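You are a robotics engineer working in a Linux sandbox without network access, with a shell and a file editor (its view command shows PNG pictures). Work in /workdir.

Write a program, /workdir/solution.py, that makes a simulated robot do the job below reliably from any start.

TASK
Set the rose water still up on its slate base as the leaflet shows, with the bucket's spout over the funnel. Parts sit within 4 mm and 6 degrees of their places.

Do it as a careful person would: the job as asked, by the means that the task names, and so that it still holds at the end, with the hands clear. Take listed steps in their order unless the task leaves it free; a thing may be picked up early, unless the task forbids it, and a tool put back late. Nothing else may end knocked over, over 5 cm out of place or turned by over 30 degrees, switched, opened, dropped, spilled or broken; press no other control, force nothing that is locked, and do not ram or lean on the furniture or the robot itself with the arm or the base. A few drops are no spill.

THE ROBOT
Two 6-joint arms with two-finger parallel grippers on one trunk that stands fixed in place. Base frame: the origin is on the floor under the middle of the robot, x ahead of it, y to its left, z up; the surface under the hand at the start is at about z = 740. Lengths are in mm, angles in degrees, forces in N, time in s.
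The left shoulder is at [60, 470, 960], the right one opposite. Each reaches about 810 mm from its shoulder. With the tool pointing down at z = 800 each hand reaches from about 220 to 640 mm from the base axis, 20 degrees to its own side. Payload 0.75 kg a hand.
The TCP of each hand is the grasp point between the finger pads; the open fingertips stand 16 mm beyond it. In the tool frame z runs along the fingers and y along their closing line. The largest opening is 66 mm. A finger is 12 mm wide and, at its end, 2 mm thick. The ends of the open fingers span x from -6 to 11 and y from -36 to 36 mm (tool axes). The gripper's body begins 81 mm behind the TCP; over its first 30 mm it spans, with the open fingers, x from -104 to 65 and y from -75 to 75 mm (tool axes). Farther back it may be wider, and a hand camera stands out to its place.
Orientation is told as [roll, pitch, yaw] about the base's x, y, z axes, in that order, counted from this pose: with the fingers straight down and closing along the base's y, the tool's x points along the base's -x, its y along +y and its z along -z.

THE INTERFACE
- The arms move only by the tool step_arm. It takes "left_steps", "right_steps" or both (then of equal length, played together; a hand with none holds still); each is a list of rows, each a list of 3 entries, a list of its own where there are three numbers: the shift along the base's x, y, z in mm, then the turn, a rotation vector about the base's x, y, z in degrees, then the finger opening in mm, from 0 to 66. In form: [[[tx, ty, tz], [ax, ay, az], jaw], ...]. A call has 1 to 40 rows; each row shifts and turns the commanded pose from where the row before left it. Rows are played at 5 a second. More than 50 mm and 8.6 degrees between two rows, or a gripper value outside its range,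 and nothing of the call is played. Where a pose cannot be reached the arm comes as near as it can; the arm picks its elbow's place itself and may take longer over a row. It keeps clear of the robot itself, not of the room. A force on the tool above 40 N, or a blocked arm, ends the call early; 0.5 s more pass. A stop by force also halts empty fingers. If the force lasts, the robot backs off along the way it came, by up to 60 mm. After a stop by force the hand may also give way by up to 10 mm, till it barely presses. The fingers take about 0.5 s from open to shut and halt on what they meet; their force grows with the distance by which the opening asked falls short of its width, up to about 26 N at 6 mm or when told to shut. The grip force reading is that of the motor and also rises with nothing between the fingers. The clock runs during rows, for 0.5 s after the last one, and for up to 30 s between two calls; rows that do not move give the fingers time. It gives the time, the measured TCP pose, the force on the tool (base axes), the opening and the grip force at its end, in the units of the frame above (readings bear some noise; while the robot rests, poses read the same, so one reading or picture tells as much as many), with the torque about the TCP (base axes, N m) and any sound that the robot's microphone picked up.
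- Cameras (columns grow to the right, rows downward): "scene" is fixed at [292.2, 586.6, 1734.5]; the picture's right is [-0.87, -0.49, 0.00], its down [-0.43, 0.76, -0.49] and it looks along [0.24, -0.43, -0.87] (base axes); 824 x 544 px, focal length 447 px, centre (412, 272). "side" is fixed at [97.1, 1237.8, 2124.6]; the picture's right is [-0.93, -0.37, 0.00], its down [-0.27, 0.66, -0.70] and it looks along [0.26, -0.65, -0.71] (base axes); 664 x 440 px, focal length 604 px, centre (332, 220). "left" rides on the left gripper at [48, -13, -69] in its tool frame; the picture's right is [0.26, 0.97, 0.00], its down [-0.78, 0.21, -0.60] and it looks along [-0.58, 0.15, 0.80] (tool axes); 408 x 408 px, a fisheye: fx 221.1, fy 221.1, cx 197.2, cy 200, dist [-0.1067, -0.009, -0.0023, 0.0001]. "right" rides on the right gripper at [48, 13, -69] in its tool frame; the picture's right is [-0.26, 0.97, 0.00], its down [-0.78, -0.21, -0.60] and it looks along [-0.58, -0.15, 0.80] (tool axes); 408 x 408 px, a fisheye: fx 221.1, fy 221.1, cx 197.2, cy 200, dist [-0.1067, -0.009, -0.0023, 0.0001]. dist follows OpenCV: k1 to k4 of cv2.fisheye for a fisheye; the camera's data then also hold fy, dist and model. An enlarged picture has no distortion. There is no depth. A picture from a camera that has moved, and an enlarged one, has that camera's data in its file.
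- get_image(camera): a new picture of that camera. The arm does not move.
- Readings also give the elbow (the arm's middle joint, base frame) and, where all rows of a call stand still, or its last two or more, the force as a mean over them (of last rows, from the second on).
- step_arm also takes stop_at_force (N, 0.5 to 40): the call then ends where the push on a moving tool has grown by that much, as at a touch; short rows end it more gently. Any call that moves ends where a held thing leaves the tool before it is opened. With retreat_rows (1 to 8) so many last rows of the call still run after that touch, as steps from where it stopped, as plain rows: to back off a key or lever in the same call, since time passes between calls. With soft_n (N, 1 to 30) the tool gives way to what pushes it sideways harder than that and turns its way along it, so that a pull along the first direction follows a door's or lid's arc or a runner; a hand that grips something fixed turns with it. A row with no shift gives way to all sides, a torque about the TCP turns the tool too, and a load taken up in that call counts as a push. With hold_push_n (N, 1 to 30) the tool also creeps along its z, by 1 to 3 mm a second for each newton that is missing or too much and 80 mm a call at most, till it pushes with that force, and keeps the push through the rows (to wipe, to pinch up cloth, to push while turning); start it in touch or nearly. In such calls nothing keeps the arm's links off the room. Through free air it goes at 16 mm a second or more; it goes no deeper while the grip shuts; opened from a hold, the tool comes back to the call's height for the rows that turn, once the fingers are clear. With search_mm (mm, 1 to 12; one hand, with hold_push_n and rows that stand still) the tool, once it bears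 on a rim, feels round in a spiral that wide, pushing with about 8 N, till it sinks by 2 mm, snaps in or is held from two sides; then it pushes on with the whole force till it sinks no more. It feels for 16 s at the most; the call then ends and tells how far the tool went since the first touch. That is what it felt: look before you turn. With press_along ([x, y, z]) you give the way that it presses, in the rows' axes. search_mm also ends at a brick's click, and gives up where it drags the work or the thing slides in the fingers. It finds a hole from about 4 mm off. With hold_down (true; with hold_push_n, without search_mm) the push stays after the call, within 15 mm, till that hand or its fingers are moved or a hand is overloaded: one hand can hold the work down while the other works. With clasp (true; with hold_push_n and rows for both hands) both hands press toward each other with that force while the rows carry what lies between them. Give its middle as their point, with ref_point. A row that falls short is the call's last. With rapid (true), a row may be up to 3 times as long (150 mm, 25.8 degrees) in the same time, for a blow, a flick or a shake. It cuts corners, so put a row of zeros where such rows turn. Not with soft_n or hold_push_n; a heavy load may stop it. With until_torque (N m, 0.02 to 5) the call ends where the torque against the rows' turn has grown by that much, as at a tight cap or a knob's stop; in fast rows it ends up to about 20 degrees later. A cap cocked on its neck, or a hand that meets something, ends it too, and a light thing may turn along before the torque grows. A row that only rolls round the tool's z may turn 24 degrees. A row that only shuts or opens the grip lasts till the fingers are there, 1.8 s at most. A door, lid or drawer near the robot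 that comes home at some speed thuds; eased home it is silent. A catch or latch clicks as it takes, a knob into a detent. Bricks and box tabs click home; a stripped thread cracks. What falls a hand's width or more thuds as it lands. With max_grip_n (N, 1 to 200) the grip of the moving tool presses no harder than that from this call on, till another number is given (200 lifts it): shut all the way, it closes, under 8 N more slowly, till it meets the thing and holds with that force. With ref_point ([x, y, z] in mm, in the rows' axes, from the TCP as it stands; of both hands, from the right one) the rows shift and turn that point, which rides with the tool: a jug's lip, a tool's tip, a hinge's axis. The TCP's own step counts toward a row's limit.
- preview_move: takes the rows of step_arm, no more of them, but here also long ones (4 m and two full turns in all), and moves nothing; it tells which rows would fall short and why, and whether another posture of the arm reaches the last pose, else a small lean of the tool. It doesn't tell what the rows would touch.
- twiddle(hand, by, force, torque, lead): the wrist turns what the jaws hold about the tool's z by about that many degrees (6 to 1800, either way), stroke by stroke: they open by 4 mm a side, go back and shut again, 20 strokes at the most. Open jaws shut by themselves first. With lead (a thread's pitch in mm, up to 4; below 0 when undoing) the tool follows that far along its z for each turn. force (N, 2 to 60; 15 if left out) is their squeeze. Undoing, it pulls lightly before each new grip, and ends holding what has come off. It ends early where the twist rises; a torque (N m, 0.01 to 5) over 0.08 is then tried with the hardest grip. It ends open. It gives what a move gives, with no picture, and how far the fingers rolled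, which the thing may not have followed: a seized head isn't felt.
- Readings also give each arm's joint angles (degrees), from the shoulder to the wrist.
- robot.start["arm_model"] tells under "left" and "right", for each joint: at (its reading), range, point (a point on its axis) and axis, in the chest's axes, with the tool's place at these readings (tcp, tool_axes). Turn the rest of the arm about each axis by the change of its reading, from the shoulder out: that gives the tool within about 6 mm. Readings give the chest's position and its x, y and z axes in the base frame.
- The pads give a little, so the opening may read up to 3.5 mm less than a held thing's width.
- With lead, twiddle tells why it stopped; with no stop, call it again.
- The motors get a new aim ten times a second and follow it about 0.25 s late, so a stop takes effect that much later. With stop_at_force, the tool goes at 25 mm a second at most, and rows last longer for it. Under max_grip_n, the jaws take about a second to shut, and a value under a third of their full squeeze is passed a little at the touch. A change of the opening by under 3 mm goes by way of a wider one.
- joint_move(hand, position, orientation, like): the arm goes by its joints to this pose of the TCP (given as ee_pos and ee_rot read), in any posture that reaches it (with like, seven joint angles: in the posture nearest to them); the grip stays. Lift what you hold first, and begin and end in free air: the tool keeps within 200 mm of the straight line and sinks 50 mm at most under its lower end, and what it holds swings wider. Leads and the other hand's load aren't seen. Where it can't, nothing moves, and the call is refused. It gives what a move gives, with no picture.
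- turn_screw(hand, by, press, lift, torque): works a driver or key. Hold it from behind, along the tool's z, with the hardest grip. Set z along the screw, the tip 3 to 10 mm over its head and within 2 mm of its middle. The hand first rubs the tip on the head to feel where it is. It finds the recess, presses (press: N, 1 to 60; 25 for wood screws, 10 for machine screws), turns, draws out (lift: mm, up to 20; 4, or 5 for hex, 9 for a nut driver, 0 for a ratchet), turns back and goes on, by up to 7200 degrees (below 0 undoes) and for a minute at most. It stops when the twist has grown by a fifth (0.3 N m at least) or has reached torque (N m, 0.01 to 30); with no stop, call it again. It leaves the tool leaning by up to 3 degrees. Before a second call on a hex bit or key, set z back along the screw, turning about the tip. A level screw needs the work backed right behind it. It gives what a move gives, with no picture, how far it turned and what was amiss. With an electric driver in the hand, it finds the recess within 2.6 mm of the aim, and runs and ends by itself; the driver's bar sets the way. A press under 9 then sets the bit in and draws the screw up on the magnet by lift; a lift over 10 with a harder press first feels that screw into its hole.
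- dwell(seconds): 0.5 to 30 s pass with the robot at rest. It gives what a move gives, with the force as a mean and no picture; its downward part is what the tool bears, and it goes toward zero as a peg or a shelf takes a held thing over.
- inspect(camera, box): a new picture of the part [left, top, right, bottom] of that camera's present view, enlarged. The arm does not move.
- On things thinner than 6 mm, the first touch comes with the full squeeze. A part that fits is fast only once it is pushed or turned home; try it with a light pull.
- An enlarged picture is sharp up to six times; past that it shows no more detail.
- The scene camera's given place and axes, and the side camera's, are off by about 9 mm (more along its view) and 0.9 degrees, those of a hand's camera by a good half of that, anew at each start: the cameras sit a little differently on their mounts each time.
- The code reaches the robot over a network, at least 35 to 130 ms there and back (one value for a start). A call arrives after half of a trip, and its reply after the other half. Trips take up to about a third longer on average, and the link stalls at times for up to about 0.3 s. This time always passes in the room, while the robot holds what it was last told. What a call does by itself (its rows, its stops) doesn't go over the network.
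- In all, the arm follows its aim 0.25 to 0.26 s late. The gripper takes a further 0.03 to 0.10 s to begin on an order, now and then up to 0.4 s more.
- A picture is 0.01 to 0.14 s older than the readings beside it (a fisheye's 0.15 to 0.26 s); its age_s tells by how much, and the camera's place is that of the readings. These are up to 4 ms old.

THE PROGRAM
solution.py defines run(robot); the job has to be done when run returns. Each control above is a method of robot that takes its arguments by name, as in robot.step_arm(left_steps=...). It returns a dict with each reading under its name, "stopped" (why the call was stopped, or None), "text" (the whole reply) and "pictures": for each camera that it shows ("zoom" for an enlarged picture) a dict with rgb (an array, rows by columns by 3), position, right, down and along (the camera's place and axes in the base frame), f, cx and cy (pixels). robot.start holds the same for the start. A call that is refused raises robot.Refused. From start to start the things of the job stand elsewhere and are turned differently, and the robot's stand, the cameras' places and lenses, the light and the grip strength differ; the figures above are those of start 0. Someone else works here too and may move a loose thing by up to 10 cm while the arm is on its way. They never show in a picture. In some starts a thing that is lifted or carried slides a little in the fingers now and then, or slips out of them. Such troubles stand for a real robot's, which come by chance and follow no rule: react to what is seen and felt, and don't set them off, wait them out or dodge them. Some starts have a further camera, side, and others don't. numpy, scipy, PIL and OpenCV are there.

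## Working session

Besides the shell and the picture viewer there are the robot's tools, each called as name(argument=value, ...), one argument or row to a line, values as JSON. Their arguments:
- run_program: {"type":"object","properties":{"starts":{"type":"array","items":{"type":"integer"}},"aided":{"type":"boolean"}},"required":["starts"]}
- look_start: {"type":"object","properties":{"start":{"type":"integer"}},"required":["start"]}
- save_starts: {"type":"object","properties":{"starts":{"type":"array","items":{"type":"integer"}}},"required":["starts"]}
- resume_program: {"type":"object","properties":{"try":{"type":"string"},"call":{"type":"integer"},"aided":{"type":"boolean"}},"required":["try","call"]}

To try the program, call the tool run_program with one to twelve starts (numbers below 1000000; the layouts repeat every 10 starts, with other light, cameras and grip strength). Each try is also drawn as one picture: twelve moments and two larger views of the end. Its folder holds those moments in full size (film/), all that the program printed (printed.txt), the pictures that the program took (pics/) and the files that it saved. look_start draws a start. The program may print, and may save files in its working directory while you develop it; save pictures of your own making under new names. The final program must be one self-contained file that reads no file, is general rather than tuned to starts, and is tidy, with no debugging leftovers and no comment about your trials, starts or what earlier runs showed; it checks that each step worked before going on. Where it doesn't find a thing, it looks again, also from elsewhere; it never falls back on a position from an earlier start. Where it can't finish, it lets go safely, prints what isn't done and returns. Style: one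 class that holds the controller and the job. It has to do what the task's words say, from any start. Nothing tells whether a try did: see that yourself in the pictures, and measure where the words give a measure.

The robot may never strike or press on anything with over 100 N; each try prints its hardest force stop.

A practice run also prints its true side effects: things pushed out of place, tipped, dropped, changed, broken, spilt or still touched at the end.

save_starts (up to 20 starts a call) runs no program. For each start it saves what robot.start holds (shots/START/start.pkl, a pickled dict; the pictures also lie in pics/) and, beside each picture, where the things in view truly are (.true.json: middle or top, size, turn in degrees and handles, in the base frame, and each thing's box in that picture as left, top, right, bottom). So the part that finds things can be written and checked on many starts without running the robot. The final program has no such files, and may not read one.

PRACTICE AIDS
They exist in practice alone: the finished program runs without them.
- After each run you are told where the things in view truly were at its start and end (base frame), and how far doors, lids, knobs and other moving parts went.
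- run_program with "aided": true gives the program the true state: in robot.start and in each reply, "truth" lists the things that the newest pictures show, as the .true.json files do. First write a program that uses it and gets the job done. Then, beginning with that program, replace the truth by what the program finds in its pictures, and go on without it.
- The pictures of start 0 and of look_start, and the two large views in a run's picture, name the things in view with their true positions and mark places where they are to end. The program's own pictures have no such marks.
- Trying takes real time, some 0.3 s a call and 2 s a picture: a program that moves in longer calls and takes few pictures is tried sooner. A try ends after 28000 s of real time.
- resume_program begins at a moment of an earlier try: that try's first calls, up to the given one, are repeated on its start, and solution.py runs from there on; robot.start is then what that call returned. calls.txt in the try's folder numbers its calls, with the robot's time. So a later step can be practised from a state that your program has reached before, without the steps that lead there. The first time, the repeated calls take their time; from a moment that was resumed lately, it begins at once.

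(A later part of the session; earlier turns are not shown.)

```bash
cd /workdir; cut -c1-260 runs/010_start39/log.txt | head -150
```

```text
   2/  1 #1 l rows 0 pos [ 311.3  169.5 1063.6] F [ 0.5  0.  -0.4] w 66.0  
   6/  1 #2 l rows 19 pos [ 114.1  215.9 1042. ] F [ 1.  -2.1  1.8] w 66.0  
   8/  1 #3 r rows 0 pos [ 375.  -183.1  997.3] F [0.7 1.  0.2] w 66.0  
  12/  2 #4 r rows 19 pos [ 114.8 -217.1 1041.5] F [0.4 2.3 1. ] w 66.0  
  30/  6   0006_side  | slate + q0.80 s1.00 x1 d4.4 | boiler  + q0.73 s1.00 x3 d4.1 | cooler  + q0.68 s1.00 x2 d1.3 | leaflet + q0.45 s0.89 x5 d1.7
  30/  6   0007_scene  | cooler  + q0.58 s1.00 x2 d0.7
  31/  6   0008_scene  | slate + q0.72 s1.00 x18 d4.8 | boiler  + q0.74 s0.74 x9 d2.0 | cooler  + q0.56 s0.91 x1 d0.4 | leaflet + q0.64 s0.34 x4 d0.4
  31/  7   0009_scene  | boiler  + q0.70 s1.00 x3 d0.7 | leaflet + q0.68 s0.45 x3 d1.3
  31/  7   0010_scene  | cooler  + q0.57 s0.79 x2 d0.7
  32/  7   0011_scene  | slate + q0.71 s1.00 x17 d2.2 | boiler  + q0.95 s0.24 x1 d0.3 | cooler  + q0.59 s0.56 x0 d0.2 | leaflet + q0.62 s0.69 x3 d0.1
  47/ 14   0012_scene  | boiler  + q0.68 s1.00 x3 d0.5 | leaflet + q0.56 s0.79 x1 d0.6
  47/ 14   0013_scene  | pillar + q0.78 s1.00 x2 d5.0
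  47/ 14 >> found pillar [ 410.5 -510.1  813.7] tilt 0 q0.80 -> True 0.78
  49/ 15   0014_scene  | pipe + q0.62 s1.00 x3 d4.2
  49/ 15 >> found pipe [ 312.8 -324.3  778.8] tilt 4 q0.79 -> True 0.62
  51/ 15   0015_scene  | bucket + q0.65 s1.00 x15 d7.6
  51/ 15 >> found bucket [ 534.1 -290.3  792.8] tilt 0 q0.55 -> True 0.65
  53/ 15   0016_scene  | pot + q0.79 s1.00 x4 d2.4
  53/ 15 >> found pot [617.9 -19.7 781.1] tilt 0 q0.71 -> True 0.79
  55/ 15   0017_scene  | dome + q0.75 s1.00 x3 d3.7
  55/ 15 >> found dome [332.5 105.9 773.9] tilt 0 q0.74 -> True 0.75
  57/ 16   0018_scene  | bottle + q0.71 s1.00 x2 d3.9
  57/ 16 >> found bottle [ 626.5 -121.8  792.3] tilt 0 q0.65 -> True 0.71
  59/ 16   0019_scene  | funnel + q0.78 s1.00 x1 d1.2
  59/ 16 >> found funnel [ 275.6 -474.5  769.1] tilt 0 q0.75 -> True 0.78
  61/ 16   0020_scene  | column + q0.54 s1.00 x2 d3.9
  61/ 16 >> found column [583.1 117.9 778. ] tilt 1 q0.63 -> True 0.54
  63/ 17   0021_scene  | coil + q0.42 s0.90 x14 d6.6
  63/ 17 >> found coil [ 314.1 -108.6  802.1] tilt 0 q0.54 -> False 0.42
  65/ 17   0022_scene  | stand + q0.64 s1.00 x15 d2.2
  65/ 17 >> found stand [349.  426.5 781.7] tilt 0 q0.60 -> True 0.64
  67/ 17   0023_scene  | wick ho + q0.66 s1.00 x94 d2.8
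  67/ 17 >> found wick holder [286.1 490.9 749.5] tilt 0 q0.63 -> True 0.66
  72/ 20   0024_scene  | sieve + q0.69 s1.00 x2 d0.8
  72/ 20 >> found sieve [513.9 441.8 763.1] tilt 17 q0.66 -> True 0.69
  74/ 20   0025_scene  | coil + q0.43 s0.90 x10 d5.8
  74/ 20 >> found coil [ 316.2 -109.5  800.8] tilt 0 q0.53 -> False 0.43
  84/ 25   0026_scene  | basket + q0.53 s0.97 x14 d1.4
  84/ 25 >> found basket [525.2 279.2 761.3] tilt 180 q0.85 -> True 0.53
  92/ 26   0027_side  | cooler  + q0.69 s0.96 x1 d0.1 | funnel + q0.67 s1.00 x5 d10.2 | pillar + q0.84 s1.00 x7 d5.9 | bucket + q0.67 s1.00 x22 d2.9 | pipe + q0.75 s1.00 x32 d9.4
  92/ 26   0028_side  | slate + q0.79 s1.00 x13 d0.5 | boiler  + q0.74 s0.55 x2 d0.1 | cooler  + q0.70 s0.93 x1 d0.1 | leaflet + q0.65 s0.25 x1 d0.9 | dome + q0.77 s1.00 x2 d1.8
  93/ 27   0029_side  | boiler  + q0.80 s0.91 x1 d0.1 | leaflet + q0.49 s0.41 x0 d0.7 | wick ho + q0.67 s1.00 x4 d5.1 | stand - q0.62 s1.00 | sieve + q0.65 s1.00 x15 d3.4 | basket + q0.84 s1.00 x19 d9.3
  93/ 27   0030_side  | cooler  + q0.70 s0.96 x1 d0.0 | bucket + q0.65 s1.00 x13 d0.3
  94/ 28   0031_side  | slate + q0.80 s1.00 x11 d0.2 | boiler  + q0.80 s0.67 x1 d0.1 | cooler  + q0.73 s0.55 x3 d0.0 | leaflet + q0.45 s0.64 x1 d0.3 | pot + q0.77 s1.00 x3 d0.8 | column + q0.68 s1.00 x3 d0.9 | bottle + q0.71 s1.00 x5 d6.3
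 101/ 30   0032_side  | boiler  + q0.79 s0.90 x1 d0.0 | leaflet + q0.43 s0.78 x2 d0.2 | sieve + q0.70 s1.00 x12 d0.1 | basket + q0.87 s1.00 x3 d0.2
 101/ 30   0033_side  | coil + q0.52 s1.00 x2 d4.1
 101/ 30 >> found coil [ 324.5 -106.5  798.4] tilt 1 q0.71 -> True 0.52
 102/ 30   0034_side  | burner + q0.64 s1.00 x3 d2.0
 102/ 30 >> found burner [289.6  11.6 754.8] tilt 1 q0.67 -> True 0.64
 108/ 30 #35 r rows 25 pos [ 320.9 -276.8  966.3] F [ 0.  -0.4  1.9] w 66.0  
 111/ 31   0036_right  fingers q0.85 cam [ 52.1  15.3 -68.2]
 115/ 31 #38 r rows 15 pos [ 413.1 -106.8  993.3] F [-3.3 -2.8 -0.5] w 66.0  
 116/ 31 #39 r rows 4 pos [ 413.1 -106.   993.7] F [-2.8 -1.9 -0.5] w 24.3  
 118/ 31   0037_right  | slate + q0.75 s0.94 x9 d1.3 | cooler  + q0.65 s0.91 x6 d0.4 | bottle + q0.56 s1.00 x28 d0.8 | funnel + q0.55 s1.00 x48 d10.4 | pillar + q0.87 s0.16 x3 d0.1 | bucket + q0.67 s1.00 x41 d10.5 | coil + q0.71 s1.00 x25 d16.2 | pipe + q0.58 
 120/ 31   0040_right  fingers q0.83 cam [ 51.9  15.2 -67.9]
 129/ 32 #42 r rows 40 pos [278.  -37.  992.2] F [ 0.  -0.4  1.1] w 66.4  
 135/ 32 #43 r rows 32 pos [253.4 -22.  986.5] F [0.5 0.3 0.6] w 66.4  
 137/ 32   0041_right  | slate + q0.76 s0.89 x13 d1.5 | boiler  + q0.83 s0.82 x1 d0.1 | cooler  + q0.59 s0.43 x4 d0.2 | leaflet + q0.45 s0.86 x1 d0.1 | burner + q0.46 s1.00 x26 d3.9 | pot + q0.63 s0.90 x35 d10.1 | column + q0.81 s1.00 x11 d0.2 | dome + q0.71 s
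 139/ 33   0044_right  fingers q0.82 cam [ 51.9  15.2 -68. ]
 148/ 34 #46 r rows 40 pos [ 118.5 -213.8 1041.7] F [0.  2.7 1.4] w 66.4  
 150/ 34 #47 r rows 5 pos [ 114.6 -217.7 1041.5] F [1.  2.9 1.8] w 66.4  
 155/ 34 #48 l rows 23 pos [419.8 345.4 971.9] F [-4.8  0.7 -1.9] w 66.0  
 157/ 34   0045_right  | slate + q0.69 s1.00 x4 d0.2 | boiler  + q0.80 s0.70 x8 d0.2 | cooler  + q0.57 s0.94 x5 d0.1 | leaflet + q0.47 s0.73 x3 d0.2 | burner - q0.29 s1.00 | pot + q0.62 s1.00 x23 d5.9 | column + q0.73 s1.00 x11 d0.1 | dome + q0.71 s1.00 x20 d4
 158/ 34   0049_left  fingers q0.78 cam [ 47.9  -9.  -71.1]
 164/ 35 #51 l rows 21 pos [328.2 113.8 957.8] F [ 1.3 -0.2  1.2] w 66.0  
 166/ 35 #52 l rows 4 pos [327.2 113.8 956.4] F [ 2.  -1.3  1.2] w 23.8  
 168/ 35   0050_left  | slate + q0.50 s1.00 x8 d0.1 | boiler  + q0.82 s0.74 x18 d0.1 | leaflet + q0.53 s0.57 x11 d0.4 | stand + q0.47 s1.00 x17 d2.3 | sieve + q0.61 s1.00 x1 d0.1 | column + q0.73 s0.38 x46 d5.5 | basket + q0.57 s0.97 x115 d5.9 | dome + q0.59 s
 169/ 35   0053_left  fingers q0.78 cam [ 48.   -9.3 -72. ]
 176/ 37 #55 l rows 20 pos [ 378.1   95.1 1023.4] F [-3.9  1.9 -2.2] w 65.7  
 178/ 37   0054_left  | slate + q0.62 s0.85 x7 d0.5 | boiler  + q0.89 s0.44 x4 d0.1 | cooler  + q0.51 s0.37 x3 d0.1 | leaflet + q0.50 s0.46 x3 d0.2 | burner + q0.49 s1.00 x29 d11.2 | pot ? q0.76 s0.27 | column + q0.66 s1.00 x41 d8.3 | dome + q0.65 s1.00 x23 d3
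 179/ 37   0056_left  fingers q0.83 cam [ 48.2  -9.1 -71.9]
 180/ 37 slate [-8.6 10.5  0.1] tilt 0/0
 180/ 37 boiler board [-9.5 11.9  0.5] tilt 0/0
 180/ 37 cooler board [ 431.9 -326.   752.4]
 180/ 37 leaflet [757.  290.2 870.7]
 180/ 37 burner [-7.  14.5 15. ] tilt 8/0
 180/ 37 wick holder [-10.6  13.2   0.7] tilt 0/0
 180/ 37 stand [-10.1  12.5   0.5] tilt 0/0
 180/ 37 pot [-5.5  9.9 -2.3] tilt 3/0
 180/ 37 sieve [-9.4  9.3 -2.3] tilt 17/17
 180/ 37 column [-3.8 10.8 -3.8] tilt 3/0
 180/ 37 basket [ -9.9  18.  -28.5] tilt 174/0
 180/ 37 dome [-8.9 10.  -5. ] tilt 2/0
 180/ 37 bottle [-1.3  6.3 -1. ] tilt 1/0
 180/ 37 funnel [-7.8 -0.7 -8. ] tilt 3/0
 180/ 37 pillar [-7.9  7.6  0.2] tilt 0/0
 180/ 37 bucket [ 1.1  6.4 -6.2] tilt 3/0
 180/ 37 coil [-9.7  9.1 -0.1] tilt 0/0
 180/ 37 pipe [-8.3  8.4 -1.9] tilt 4/4
 180/ 37   0057_left  | slate + q0.60 s0.98 x10 d0.1 | boiler  + q0.79 s0.53 x3 d0.0 | cooler  + q0.61 s0.94 x3 d0.0 | leaflet - q0.32 s0.95 | burner + q0.41 s1.00 x48 d7.5 | pot + q0.54 s1.00 x20 d0.7 | column + q0.79 s1.00 x19 d2.4 | dome + q0.70 s1.00 x18 d
```

```bash
cd /workdir; ls; wc -l src/* dev/*.py; cat dev/build.sh; cat dev/wrap.py; cat dev/conf.json
```

```text
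__pycache__
dev
pics
runs
shots
solution.py
src
start0
view
   289 src/a_geometry.py
   134 src/b_things.py
   253 src/c_estimate.py
   199 src/d_vision.py
   325 src/e_scene.py
   248 src/f_plan.py
   387 src/g_job.py
    41 dev/armfit.py
    39 dev/armfit2.py
    19 dev/boards.py
    25 dev/bundle.py
    56 dev/camfit.py
    37 dev/closeups.py
    25 dev/exp1.py
    15 dev/exp2.py
    75 dev/exp3.py
    53 dev/exp4.py
    36 dev/exp5.py
    19 dev/f_bucket.py
    35 dev/f_finger.py
    52 dev/f_finger2.py
    38 dev/f_mount.py
    28 dev/f_pipe.py
    19 dev/f_slate.py
    27 dev/f_slate2.py
   111 dev/fitprof.py
    45 dev/fitshape.py
   106 dev/fp2.py
    39 dev/geo0.py
    20 dev/grip_view.py
    82 dev/kin.py
    21 dev/lag.py
    18 dev/lag2.py
    13 dev/lag3.py
     8 dev/leaf.py
  1835 dev/lib.py
    35 dev/models0.py
    40 dev/prof0.py
    19 dev/t_common.py
    24 dev/t_disc.py
    23 dev/t_fit.py
    11 dev/t_furn.py
    20 dev/t_plan.py
    10 dev/t_prof.py
    21 dev/t_pw.py
    15 dev/t_why.py
    16 dev/tri.py
    18 dev/v1.py
    96 dev/wrap.py
  5120 total
#!/bin/bash
# usage: build.sh [extra files]  -> dev/lib.py (all src) and solution.py (src + extras)
cd /workdir; cat src/*.py > dev/lib.py; cat dev/lib.py "$@" > solution.py


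# ---- dev wrapper
import os, pickle, time, json, glob, traceback
np.set_printoptions(precision=1, suppress=True, linewidth=200)
CONF = json.load(open('/workdir/dev/conf.json'))
START = int(os.getcwd().split('start')[-1])
LOG = open('log.txt', 'w', buffering=1)
T0 = time.time()
def log(*a): print('%4.0f/%3.0f' % (time.time() - T0, time.process_time()), *a, file=LOG)
KINDS = list_kinds(); list_kinds = lambda: KINDS
class Pk(pickle.Pickler):
    def persistent_id(s, o):
        if isinstance(o, Kind): return ('k', KINDS.index(o))
        if isinstance(o, Shape): return ('s', [k.shape for k in KINDS].index(o))
        if isinstance(o, Spy): return ('r', 0)
class Upk(pickle.Unpickler):
    def persistent_load(s, p): return KINDS[p[1]] if p[0] == 'k' else KINDS[p[1]].shape if p[0] == 's' else s.robot
    def find_class(s, m, n): return globals()[n] if n in globals() and not m.startswith(('numpy', 'scipy')) else super().find_class(m, n)
class Spy:
    def __init__(s, r): s.r, s.start, s.Refused, s.n = r, r.start, r.Refused, 0
    def __getattr__(s, name):
        def call(**k):
            s.n += 1
            try: rep = getattr(s.r, name)(**k)
            except s.Refused as e: log('REFUSED', name, e); raise
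            if name in ('step_arm', 'joint_move'):
                h = k.get('hand') or ('left' if 'left_steps' in k else 'right'); rows = k.get(h + '_steps', [])
                log(f'#{s.n} {h[0]} rows {len(rows)} pos', np.array(rep[h + '_ee_pos']), 'F', np.array(rep[h + '_ft_force']), 'w', rep[h + '_grip_width'], rep['stopped'] or '', rep.get('sound', ''))
            return rep
        return call
CUR = dict(pic=None, im=None, name='', line='')
def flush_pic():
    if CUR['im'] is not None: cv2.imwrite(f"ov/{CUR['name']}.jpg", CUR['im']); log('  ' + CUR['name'], CUR['line'])
    CUR.update(pic=None, im=None, line='')
def mark(pic, fit, ok):
    if CUR['pic'] is not pic:
        flush_pic(); CUR.update(pic=pic, im=pic.rgb[:, :, ::-1].copy(), name=pic.tag)
    if fit is not None and hasattr(fit, 'outline'):
        for a, b in fit.outline.pixels.astype(int):
            if 0 <= a < pic.size[0] and 0 <= b < pic.size[1]: CUR['im'][b, a] = (0, 255, 0) if ok else (0, 0, 255)
_track, _fingers = Scene.track, Scene.find_fingers
def track(s, pic, t, slack=2.0):
    s.last = None; was = t.centre; ok = _track(s, pic, t, slack); f = s.last; s.last = None
    mark(pic, f, ok)
    if f is not None: CUR['line'] += ' | %s %s q%.2f s%.2f' % (t.name[:7], {True: '+', False: '-', None: '?'}[ok], f.quality, f.share) + (' x%.0f d%.1f' % (f.surprise, norm(t.centre - was)) if ok else '')
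    return ok
def fingers(s, pic, arm):
    ok = _fingers(s, pic, arm); f = s.last; s.last = None; mark(pic, f, ok); CUR['line'] += ' fingers q%.2f cam %s' % (f.quality, arm.camera.local[:3, 3]); return ok
Scene.track, Scene.find_fingers = track, fingers
def dkey(n):
    if 'board' in n: return n.replace(' parts', '')
    return next(k for k in ('slate', 'stand', 'pot', 'burner', 'wick holder', 'sieve', 'column', 'basket', 'dome', 'bottle', 'funnel', 'pillar', 'bucket', 'coil', 'pipe', '') if k in n)
class Dev(StillBuilder):
    def trace(s, text): flush_pic(); log('>>', text)
    def photograph(s, name, box, patch=None):
        p = super().photograph(name, box, patch); p.tag = '%04d_%s' % (s.robot.n, name); return p
    def confirm(s, name, t, bar):
        q = t.quality; ok = super().confirm(name, t, bar); s.trace(f'found {t.name} {t.centre} tilt {np.degrees(np.arccos(t.pose[2, 2])):.0f} q{q:.2f} -> {ok} {t.quality:.2f}'); return ok
    def save(s, tag):
        with open(f'ck_{tag}.pkl', 'wb') as f: Pk(f).dump((s.robot.n, s.__dict__))
        s.trace(f'CHECKPOINT {tag} call {s.robot.n}')
    def report(s):
        tr = {dkey(t['name']): t for f in glob.glob(f'/workdir/shots/{START % 10}/pics/*.true.json') for t in json.load(open(f))['things']}; out = []
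        for n, t in s.scene.things.items():
            if not t.known: out.append(n + ' MISSING'); continue
            if n not in tr: log(n, t.centre); continue
            P = apply(t.pose, t.shape.point); e = (P.min(0) + P.max(0)) / 2 - tr[n]['centre'] if tr[n]['tilt'] > 2 else t.centre - tr[n]['centre']
            tilt = np.degrees(np.arccos(t.pose[2, 2])); log(n, e, 'tilt %.0f/%.0f' % (tilt, tr[n]['tilt']))
            if norm(e) > 22 or abs(tilt - tr[n]['tilt']) > 6: out.append('%s %s t%.0f/%.0f' % (n, e, tilt, tr[n]['tilt']))
        print('survey %.0fs cpu %.0f' % (time.time() - T0, time.process_time()), out)
    def survey(s):
        if not getattr(s, 'surveyed', False): super().survey(); s.surveyed = True; s.report()
    def install(s, t):
        if t.seated and CONF.get('resume'): return
        s.save(t.name.split()[0])
        if t.name == CONF.get('stop'): raise Trouble('dev stop')
        super().install(t)
    def pick(s, t, arm, grip, tool):
        s.trace(f'PICK {t.name} {arm.name} width {grip.width} tilt {grip.tilt / DEG:.0f} cost {grip.cost:.1f} at {t.centre} q {arm.solve(tool[None])[0] / DEG}')
        super().pick(t, arm, grip, tool)
        own = inverse(tool) @ s.planned; d = twist_between(own, t.local, apply(own, grip.site[:3, 3]))
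        s.trace(f'in hand: shift {d[:3]} turn {d[3:] / DEG} width {arm.opening}')
    def recover(s): s.trace('TROUBLE ' + traceback.format_exc().strip().split('\n')[-1]); super().recover()
_plan = Planner.plan
def plan(s, t):
    r = _plan(s, t); Dev.planned = t.pose.copy(); log('planned', t.name, None if r is None or r[3] is None else r[3][:3, 3]); return r
Planner.plan = plan
def run(robot):
    os.makedirs('ov', exist_ok=True); robot = Spy(robot)
    if CONF.get('resume'):
        u = Upk(open(CONF['resume'], 'rb')); u.robot = robot; robot.n, d = u.load(); b = Dev.__new__(Dev); b.__dict__ = d
    else: b = Dev(robot)
    try: b.run()
    except Exception: traceback.print_exc(limit=-3)
    flush_pic(); print('end %.0fs cpu %.0f calls %d seated' % (time.time() - T0, time.process_time(), robot.n), sum(t.seated for t in b.scene.parts))
{"stop":"sieve"}
```

```bash
cd /workdir; cat src/a_geometry.py src/b_things.py
```

```text
from functools import cached_property, lru_cache

import cv2
import numpy as np
from scipy.linalg import block_diag
from scipy.sparse.csgraph import dijkstra
from scipy.spatial import ConvexHull
from scipy.spatial.distance import cdist
from scipy.spatial.transform import Rotation

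DEG = np.pi / 180
EX, EY, EZ = np.eye(3)


# ---------------------------------------------------------------- rigid motion

def norm(v):
    return np.sqrt(np.einsum("...i,...i->...", v, v))


def cross(a, b):
    return a[..., [1, 2, 0]] * b[..., [2, 0, 1]] - a[..., [2, 0, 1]] * b[..., [1, 2, 0]]


def unit(v):
    return v / (norm(v)[..., None] + 1e-12)


def skew(v):
    return np.array([[0, -v[2], v[1]], [v[2], 0, -v[0]], [-v[1], v[0], 0.0]])


def turn(vector):
    """Rotation matrix of a rotation vector."""
    return cv2.Rodrigues(np.asarray(vector, float))[0]


def turn_vector(matrix):
    return Rotation.from_matrix(matrix).as_rotvec()


def angle_between(a, b):
    return np.arctan2(norm(cross(a, b)), np.sum(a * b, axis=-1))


def swing(a, b):
    """The smallest rotation that takes direction a to direction b."""
    return turn(unit(cross(a, b)) * angle_between(a, b))


def frame(rotation=None, position=(0, 0, 0)):
    pose = np.eye(4)
    if rotation is not None:
        pose[:3, :3] = rotation
    pose[:3, 3] = position
    return pose


def shift(vector):
    return frame(None, vector)


def inverse(pose):
    return frame(pose[:3, :3].T, -pose[:3, 3] @ pose[:3, :3])


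def apply(pose, points):
    return points @ pose[:3, :3].T + pose[:3, 3]


def nudge(pose, twist, pivot):
    """The pose turned by twist[3:] about the pivot and shifted by twist[:3]."""
    rotation = turn(twist[3:])
    return frame(rotation, pivot + twist[:3] - rotation @ pivot) @ pose


def lever(arm):
    """Carries a twist over to a pivot that lies `arm` away from its own."""
    matrix = np.eye(6)
    matrix[:3, 3:] = -skew(arm)
    return matrix


def about(axes, angles):
    """Rotation matrices for turns about the moving axes named, one for each row of angles."""
    return Rotation.from_euler(axes, angles).as_matrix()


def frames(rotations, positions=0):
    poses = np.tile(np.eye(4), (len(rotations), 1, 1))
    poses[:, :3, :3], poses[:, :3, 3] = rotations, positions
    return poses


def twist_between(start, end, pivot):
    """The twist about the pivot that takes one pose to the other."""
    motion = end @ inverse(start)
    return np.r_[apply(motion, pivot) - pivot, turn_vector(motion[:3, :3])]


def both(rotation):
    """Turns the axes of a twist."""
    return np.kron(np.eye(2), rotation)


def spread(length, degrees):
    """Covariance of a twist with these standard deviations, given for all axes or for each."""
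    return np.diag(np.square(np.r_[length * np.ones(3), degrees * np.full(3, DEG)]))


def thin_out(points, cell):
    return points[np.unique(np.round(points / cell), axis=0, return_index=True)[1]]


def circle(count):
    angles = np.arange(count) * 2 * np.pi / count
    return np.cos(angles), np.sin(angles)


# ---------------------------------------------------------------------- solids
# A solid has `grid`, its surface as rows of closed loops, and a signed distance.

class Solid:
    def __init__(self, grid, colour):
        self.grid, self.colour = grid, colour
        self.centre = (grid.min((0, 1)) + grid.max((0, 1))) / 2
        self.reach = norm(grid - self.centre).max()

    def cuts(self, points, rays, lengths, margin):
        """Which of the rays from the points come nearer to the solid than the margin."""
        offset = self.centre - points
        middle = np.sum(offset * rays, 1)
        half = np.sqrt(np.maximum((self.reach + margin) ** 2 - np.sum(offset ** 2, 1) + middle ** 2, 0))
        first, last = np.maximum(middle - half, .8), np.minimum(middle + half, lengths)
        found = first < last
        if found.any():
            gone = first[found, None] + (last - first)[found, None] * np.linspace(0, 1, 32) ** 1.3
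            x, y, z = ((points[found, k, None] + gone * rays[found, k, None]).astype("f4") for k in range(3))
            found[found] = self.distance(x, y, z).min(1) < margin
        return found


class Plan:
    """Distances from a line through points of a plane, negative inside if it is closed, as a table."""

    def __init__(self, corners, closed):
        self.low = corners.min(0).astype("f4") - 8
        u, v = np.meshgrid(*(np.arange(a, b + 8, .25) for a, b in zip(self.low, corners.max(0))), indexing="ij")
        cells, distance, inside = np.stack([u, v], -1), np.full(u.shape, 1e3), np.zeros(u.shape, bool)
        for a, b in zip(corners, np.roll(corners, -1, 0) if closed else corners[1:]):
            if a[0] or b[0]:
                share = np.clip((cells - a) @ (b - a) / ((b - a) @ (b - a)), 0, 1)
                distance = np.minimum(distance, norm(cells - a - share[..., None] * (b - a)))
            if closed and a[1] != b[1]:
                inside ^= ((a[1] > v) != (b[1] > v)) & (u < a[0] + (v - a[1]) * (b[0] - a[0]) / (b[1] - a[1]))
        self.table = np.where(inside, -distance, distance).astype("f4")

    def distance(self, u, v):
        (rows, columns), u, v = self.table.shape, (u - self.low[0]) * 4, (v - self.low[1]) * 4
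        i, j = np.minimum(np.maximum(u, 0), rows - 1), np.minimum(np.maximum(v, 0), columns - 1)
        beyond = np.sqrt((u - i) ** 2 + (v - j) ** 2) / 4
        return self.table.take((i + .5).astype("i4") * columns + (j + .5).astype("i4")) + beyond


class Lathe(Solid):
    """An outline of (radius, height) points turned about an upright axis at x, y."""

    def __init__(self, outline, colour=None, x=0.0, y=0.0):
        corners = np.array(outline, float)
        rows = corners if corners[0, 0] == 0 else np.vstack([corners, corners[:2]])
        cos, sin = circle(60 if corners[:, 0].max() > 10 else 24)
        super().__init__(np.stack([x + rows[:, :1] * cos, y + rows[:, :1] * sin, rows[:, 1:] + 0 * cos], -1), colour)
        self.x, self.y, self.plan = x, y, Plan(corners, True)

    def distance(self, x, y, z):
        return self.plan.distance(np.sqrt((x - self.x) ** 2 + (y - self.y) ** 2), z)


class Tube(Solid):
    """A round tube along a path of (x, z) points in the plane y = 0."""

    def __init__(self, path, radius, colour=None):
        self.radius, self.plan = radius, Plan(np.array(path, float), False)
        path = np.insert(np.array(path, float), 1, 0, axis=1)
        legs = unit(np.diff(path, axis=0))
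        across = cross(EY, unit(np.vstack([legs[:1], legs]) + np.vstack([legs, legs[-1:]])))
        cos, sin = circle(24)
        loops = path[:, None] + radius * (cos[:, None] * across[:, None] + sin[:, None] * EY)
        super().__init__(np.concatenate([0 * loops[:1] + path[0], loops, 0 * loops[:1] + path[-1]]), colour)

    def distance(self, x, y, z):
        return np.sqrt(self.plan.distance(x, z) ** 2 + y ** 2) - self.radius


class Block(Solid):
    """A convex solid through loops of as many corners each."""

    def __init__(self, loops, colour=None):
        loops = np.array(loops, float)
        if cross(loops[0, 1] - loops[0, 0], loops[0, 2] - loops[0, 1]) @ (loops[-1, 0] - loops[0, 0]) < 0:
            loops = loops[:, ::-1]
        caps = 0 * loops + loops.mean(1, keepdims=True)
        super().__init__(np.concatenate([caps[:1], loops, caps[-1:]]), colour)
        planes = np.unique(ConvexHull(loops.reshape(-1, 3)).equations.round(5), axis=0)
        self.normals, self.heights = planes[:, :3], planes[:, 3:]

    def distance(self, x, y, z):
        return (self.normals @ np.array([x, y, z]) + self.heights).max(0)

    def cuts(self, points, rays, lengths, margin):
        rate = self.normals @ rays.T + 1e-9
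        meet = (margin - self.normals @ points.T - self.heights) / rate
        return np.where(rate < 0, meet, .8).max(0) < np.where(rate > 0, meet, lengths).min(0)


def box(xs, ys, zs, colour=None, pose=np.eye(4)):
    loops = [[(xs[i], ys[j], z) for i, j in ((0, 0), (1, 0), (1, 1), (0, 1))] for z in zs]
    return Block(apply(pose, np.array(loops, float)), colour)


def grid_faces(grid):
    """The four corners of each face of a surface grid, and its normal, as long as twice its area."""
    beside = np.roll(grid, -1, 1)
    return np.stack([grid[:-1], beside[:-1], grid[1:], beside[1:]], 2), cross(beside[1:] - grid[:-1],
                                                                                 grid[1:] - beside[:-1])


def grid_edges(grid):
    """Both ends of each edge of a surface grid, and the normals of its two faces."""
    beside, normal = np.roll(grid, -1, 1), unit(grid_faces(grid)[1])
    pairs = ((grid[:-1], grid[1:-1]), (grid[1:], beside[1:-1]), (normal, normal[:-1]),
             (np.roll(normal, 1, 1), normal[1:]))
    return [np.concatenate([along.reshape(-1, 3), around.reshape(-1, 3)]) for along, around in pairs]


def evenly(sizes, count):
    """Indices that pick `count` items evenly by their sizes."""
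    total = np.cumsum(sizes)
    return np.searchsorted(total, (np.arange(count) + .5) / count * total[-1])


class Shape:
    """A rigid union of solids, with short pieces of all its edges; `clarity` is how well those show."""

    def __init__(self, solids, step=1.5, clarity=1.0):
        self.solids, self.clarity = solids, clarity
        edges = [grid_edges(solid.grid) for solid in solids]
        start, end, face_a, face_b = (np.concatenate(column) for column in zip(*edges))
        length, bend = norm(end - start), np.sum(face_a * face_b, 1)
        count = np.ceil(length / step).astype(int) * (bend < .9999)
        edge = np.repeat(np.arange(len(count)), count)
        share = (np.arange(len(edge)) - np.repeat(np.cumsum(count) - count, count) + .5) / count[edge]
        self.point = start[edge] + share[:, None] * (end - start)[edge]
        self.piece = (end - start)[edge] / count[edge, None]
        self.faces, self.sharp = np.array([face_a[edge], face_b[edge]], "f4"), bend[edge] < np.cos(28 * DEG)
        self.heights = np.sum(self.faces * self.point, 2).astype("f4")
        self.centre, self.half = (start.min(0) + start.max(0)) / 2, np.ptp(start, axis=0) / 2
        self.radius = norm(start - self.centre).max()

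    @cached_property
    def patches(self):
        """For each coloured solid: its colour, points all over it and their normals."""
        found, chance = [], np.random.default_rng(0)
        for solid in self.solids:
            if solid.colour:
                corners, normals = grid_faces(solid.grid)
                pick = evenly(norm(normals).ravel(), 150)
                points = np.sum(corners.reshape(-1, 4, 3)[pick] * chance.dirichlet([.6] * 4, len(pick))[..., None], 1)
                found.append((np.array(solid.colour), points, unit(normals.reshape(-1, 3)[pick])))
        return found

    def distance(self, points):
        x, y, z = points.T
        return np.min([solid.distance(x, y, z) for solid in self.solids], axis=0)

    def hides(self, points, eye, margin):
        """Which of the lines from the points to the eye come nearer to the shape than the margin."""
        rays, lengths = unit(eye - points), norm(eye - points) - 15
        return np.any([solid.cuts(points, rays, lengths, margin) for solid in self.solids], axis=0)

    def contour(self, eye, count, wanted=None):
        """About `count` wanted edge pieces that show from the eye, which lie on an outline, and the share wanted."""
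        a, b = self.faces @ eye.astype("f4") > self.heights
        index = np.flatnonzero((a != b) | (self.sharp & a & b))
        sizes = norm(cross(self.piece[index], unit(eye - self.point[index]))) * np.where(a != b, 1, .5)[index]
        kept = sizes * wanted(self.point[index]) if wanted else sizes
        index = index[np.unique(evenly(kept, 2 * count))]
        index = index[~self.hides(self.point[index], eye, -.3)]
        return index, (a != b)[index], kept.sum() / sizes.sum()


# ---------------------------------------------------------------------- things
# Lengths are in mm. A thing's own frame has its origin under the middle of its foot, z up.

TABLE, BOARD = 740.0, 9.0
COPPER, BRASS, GREY = (.52, .30, .18), (.48, .37, .15), (.325, .333, .342)
WALNUT, BEECH, PINK = (.435, .318, .247), (.405, .338, .257), (.43, .27, .32)
AZIMUTHS = 48
SPINS = frames(about("Z", np.arange(AZIMUTHS)[:, None] * 2 * np.pi / AZIMUTHS))


def ring(inner, outer, low, high, x, y=0, colour=None):
    return Lathe([(inner, low), (outer, low), (outer, high), (inner, high)], colour, x, y)


def upright(height, width):
    """A place to pinch on the thing's own axis: its frame (z along the round piece) and width."""
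    return shift((0, 0, height)), width


class Kind:
    """What is known of a thing before it is seen.

    `on` names what it stands in when it is in place, and the point of that where each of its `feet`
    lies then; `depth` is how far it sinks in there. A thing looks the
    same after 1/`fold` of a turn about its axis (0: after any turn), and the turn matters to the
    hand and the job only if it is `keyed`. Its first `core` solids, if any, look the same
    after more turns than that. Its measures hold to within `rough`.
    """

    def __init__(self, name, solids, grips=(), on=None, depth=0, feet=((0, 0, 0),), fold=0, core=0,
                 keyed=False, step=1.5, rough=.15, clarity=1.0, front=(0, 0, 0)):
        self.name, self.grips, self.on, self.depth, self.feet = name, grips, on, depth, np.array(feet, float)
        self.front, self.turns = front, SPINS[::AZIMUTHS // fold] if keyed else SPINS
        self.fold, self.keyed, self.rough, self.shape = fold, keyed, rough, Shape(solids, step, clarity)
        self.core = Shape(solids[:core], step) if core else self.shape
        self.core_fold = fold if not core else 0 if isinstance(solids[0], Lathe) else 2
        self.skin = thin_out(self.shape.point, 9)

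    @lru_cache(64)
    def rests(self, level):
        """Poses on a flat: upright (level 0), lying as it can by itself (1), or propped up anyhow (2)."""
        if level and not self.on:
            return []
        tilts = [0] if level == 0 else np.array([22, 45, 68, 90, 115, 180]) * DEG
        if level == 1:
            angles = np.arange(10, 171) * DEG
            heights = np.max((self.core.centre - self.core.point)[:, 1:] @ [np.sin(angles), np.cos(angles)], 0)
            tilts = [angles[k] for k in range(12, len(angles) - 12) if heights[k] <= heights[k - 12:k + 13].min()]
        poses = []
        for tilt in tilts:
            span = 2 * np.pi / (1 if tilt % np.pi else self.core_fold or np.inf)
            step = np.clip(10 / self.core.radius, 6 * DEG, 20 * DEG)
            for yaw in np.linspace(0, span, max(1, round(span / step)), endpoint=False):
                rotation = about("ZX", [yaw, tilt])
                lowest = np.min(self.core.point @ rotation[2])
                if rotation[0] @ self.front <= 0:
                    poses.append(frame(rotation, np.r_[-rotation[:2] @ self.core.centre, -lowest]))
        return poses


def list_kinds():
    """The furniture of the job, then the parts in the leaflet's order."""
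    def board(name, holders):
        return Kind(name, [box((-125, 125), (-145, 145), (0, BOARD), BEECH)]
                    + [ring(a, b, BOARD, top, x, y) for a, b, top, x, y in holders], fold=1, core=1, step=3, rough=.8)

    posts = [box((24.5, 28.6), (-5, 5), (11, 45), GREY, frame(turn(EZ * k * 60 * DEG))) for k in range(6)]
    bend = np.linspace(0, np.pi / 2, 8)
    leg = [(60, 15)] + list(zip(41.6 + 18.4 * np.cos(bend), 21 + 18.4 * np.sin(bend)))
    tip = [(0, 0), (3, 0), (4.2, 1.8), (4.2, 15), (0, 15)]
    along_x, leaning = turn(EY * 90 * DEG), frame(turn(EX * 60 * DEG), (0, 0, 1.5))
    panels = (((-197, 198), (7.5, 268.5)), ((-197, 198), (94, 181.5)), ((-131, -65), (7.5, 268.5)),
              ((1, 67), (94, 268.5)), ((105, 194), (26, 65)))
    return [
        Kind("slate", [box((-150, 150), (-65, 65), (0, 17.7), GREY), ring(29.65, 33.15, 18, 28, -92),
                       ring(19.7, 23.2, 18, 23, -92), ring(22.5, 26, 18, 34, 28, colour=BRASS),
                       ring(22.75, 26.25, 18, 28, 100)], fold=1),
        board("boiler board", [(6, 10.5, 17, 18, -109)]),
        board("cooler board", [(19, 23, 17, -75, 85), (6, 10.5, 17, -104, -89), (6, 10.5, 17, 16, -89),
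                               (6, 10.5, 25, 90, -88)]),
        Kind("leaflet", [box((-206, 206), (3, 185), (0, 3)), box((-206, 206), (0, 300), (-3, 0), GREY, leaning)]
             + [box(xs, ys, (-1, .3), None, leaning) for xs, ys in panels], fold=1, step=4, rough=6, front=-EY),
        Kind("burner", [Lathe([(0, 0), (17.6, 0), (19, 2), (19, 20), (15, 24), (7.2, 24), (6.2, 22.3), (6.2, 10),
                               (0, 10)], GREY)],
             [upright(17, 38), upright(19.5, 38), upright(12, 38)], {"slate": (-92, 0, 18)}, 5),
        Kind("wick holder", [Lathe([(0, 0), (3.9, 0), (5.4, 2.5), (5.4, 11.2), (8, 11.2), (8, 21.5), (7.4, 22.3),
                                    (3.3, 22.3), (3.3, 25.3), (2.6, 27), (0, 27)], BRASS)],
             [upright(17.5, 16), upright(21, 16)], {"burner": (0, 0, 12.8)}, 11.2, step=.8),
        Kind("stand", [Lathe([(24.5, 0), (27.5, 0), (29, 2), (29, 12), (24.5, 12)], GREY),
                       Lathe([(23.1, 44), (29, 44), (29, 56), (24.5, 56), (23.1, 54)], GREY)] + posts,
             [upright(50, 58)], {"slate": (-92, 0, 18)}, 10, fold=6, clarity=.8),
        Kind("pot", [Lathe([(0, 0), (21.2, 0), (22.5, 2), (22.5, 11.7), (32, 11.7), (40.8, 19.3), (44, 32.5),
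                            (41.1, 46.8), (33.2, 56.8), (26, 62), (26, 78), (24.7, 78), (23.4, 75.4), (23.4, 62.3),
                            (20, 62.3), (20, 60), (0, 30)], COPPER)],
             [upright(71, 52), upright(75, 52)], {"stand": (0, 0, 44.3)}, 11.7),
        Kind("sieve", [Lathe([(0, 0), (21.9, 0), (22.8, 1.5), (22.8, 3), (3, 3), (3, 16), (6, 16), (6, 25.7),
                              (4.7, 27), (0, 27)], COPPER)],
             [upright(21.5, 12), upright(25, 12)], {"pot": (0, 0, 62.3)}, 15.7),
        Kind("column", [Lathe([(21.1, 0), (21.3, 0), (22.5, 2), (22.5, 11.8), (26, 11.8), (26.3, 14), (26.3, 69),
                               (26, 72), (24.7, 72), (23.4, 70), (23.4, 27.5), (21.1, 27.5)], COPPER)],
             [upright(61, 52), upright(42, 52)], {"pot": (0, 0, 66.2)}, 11.8),
        Kind("basket", [Lathe([(0, 0), (20.6, 0), (22.5, 2.6), (22.5, 28.2), (0, 28.2)], (.37, .315, .315)),
                        Lathe([(0, 28), (3, 28), (3, 47), (6, 47), (6, 56.8), (5.1, 58), (0, 58)])],
             [upright(52.5, 12), upright(56, 12), upright(18, 45)], {"column": (0, 0, 27.5)}, 44.5, clarity=.8),
        Kind("dome", [Lathe([(20, 0), (21.3, 0), (22.5, 1.8), (22.5, 11.9), (26, 11.9), (28.7, 19.2), (29, 27.3),
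                             (25.2, 36.7), (18.4, 42.8), (9.5, 50), (9.5, 62), (7.5, 62), (5.6, 59.6), (5.6, 45),
                             (20, 30)], COPPER)],
             [upright(56.5, 19), upright(60, 19), upright(24, 58)], {"column": (0, 0, 60.1)}, 11.9),
        Kind("bottle", [Lathe([(0, 0), (18.7, 0), (22, 2.4), (22, 60.2), (19.2, 70.2), (8.8, 78.5), (8.8, 92),
                               (6.1, 92), (6.1, 70), (0, 70)]), ring(21, 22.25, 16, 56, 0, colour=PINK)],
             [upright(85.5, 17.6), upright(89.5, 17.6), upright(50, 44)], {"slate": (100, 0, 18)}, 10),
        Kind("funnel", [Lathe([(0, 0), (4, 0), (5.4, 3.3), (5.4, 16.3), (22, 34), (22, 43), (20.4, 43), (20.4, 34.5),
                               (2.7, 17.2), (0, 17.2)], GREY)],
             [upright(38.5, 44)], {"bottle": (0, 0, 75)}, 17),
        Kind("pillar", [Lathe([(0, 0), (20.6, 0), (21.8, 1.8), (21.8, 22.6), (15.9, 33.9), (15.9, 112.4), (26, 124.2),
                               (26, 136), (19.7, 136), (18.3, 134.4), (18.3, 127), (0, 127)], WALNUT)],
             [upright(130, 52), upright(100, 31.8), upright(72, 31.8)], {"slate": (28, 0, 18)}, 16),
        Kind("bucket", [Lathe([(0, 0), (16, 0), (17.5, 2), (17.5, 10.2), (29, 10.2), (29, 78), (29.6, 78.8),
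                               (29.6, 82), (29, 83), (27.1, 83), (27.1, 12), (0, 12)], COPPER),
                        Tube([(34, 20.8), (61.8, 18.8), (68.9, 15.7), (71.5, 9.3)], 3.2),
                        Tube([(28, 21.2), (34, 20.8)], 4.3)],
             [upright(70, 58), upright(48, 58)], {"pillar": (0, 0, 125.8)}, 10.2, fold=1, core=1, keyed=True),
        Kind("coil", [Lathe([(0, 0), (23.6, 0), (25.5, 2.4), (25.5, 3.9), (24.8, 4), (24.8, 57), (21.2, 61),
                             (18.3, 56), (18.3, 5), (0, 5)], COPPER),
                      Lathe([(0, 66.4), (4, 66.4), (9.5, 75.8), (9.5, 93), (7.4, 93), (5.4, 90.2), (5.4, 82),
                             (0, 82)], BRASS)],
             [upright(86, 19), upright(90.5, 19), upright(38, 49.6)], {"bucket": (0, 0, 12)}, 71, clarity=.85),
        Kind("pipe", [Tube([(-x, z) for x, z in leg] + leg[::-1], 5.5, COPPER),
                      Lathe(tip, x=-60), Lathe(tip, x=60)],
             [(frame(along_x, (0, 0, 39.4)), 11), (shift((-60, 0, 21)), 11), (shift((60, 0, 21)), 11)],
             {"dome": (0, 0, 49), "coil": (0, 0, 81.8)}, 13, ((-60, 0, 0), (60, 0, 0)), fold=2, keyed=True),
    ]
```

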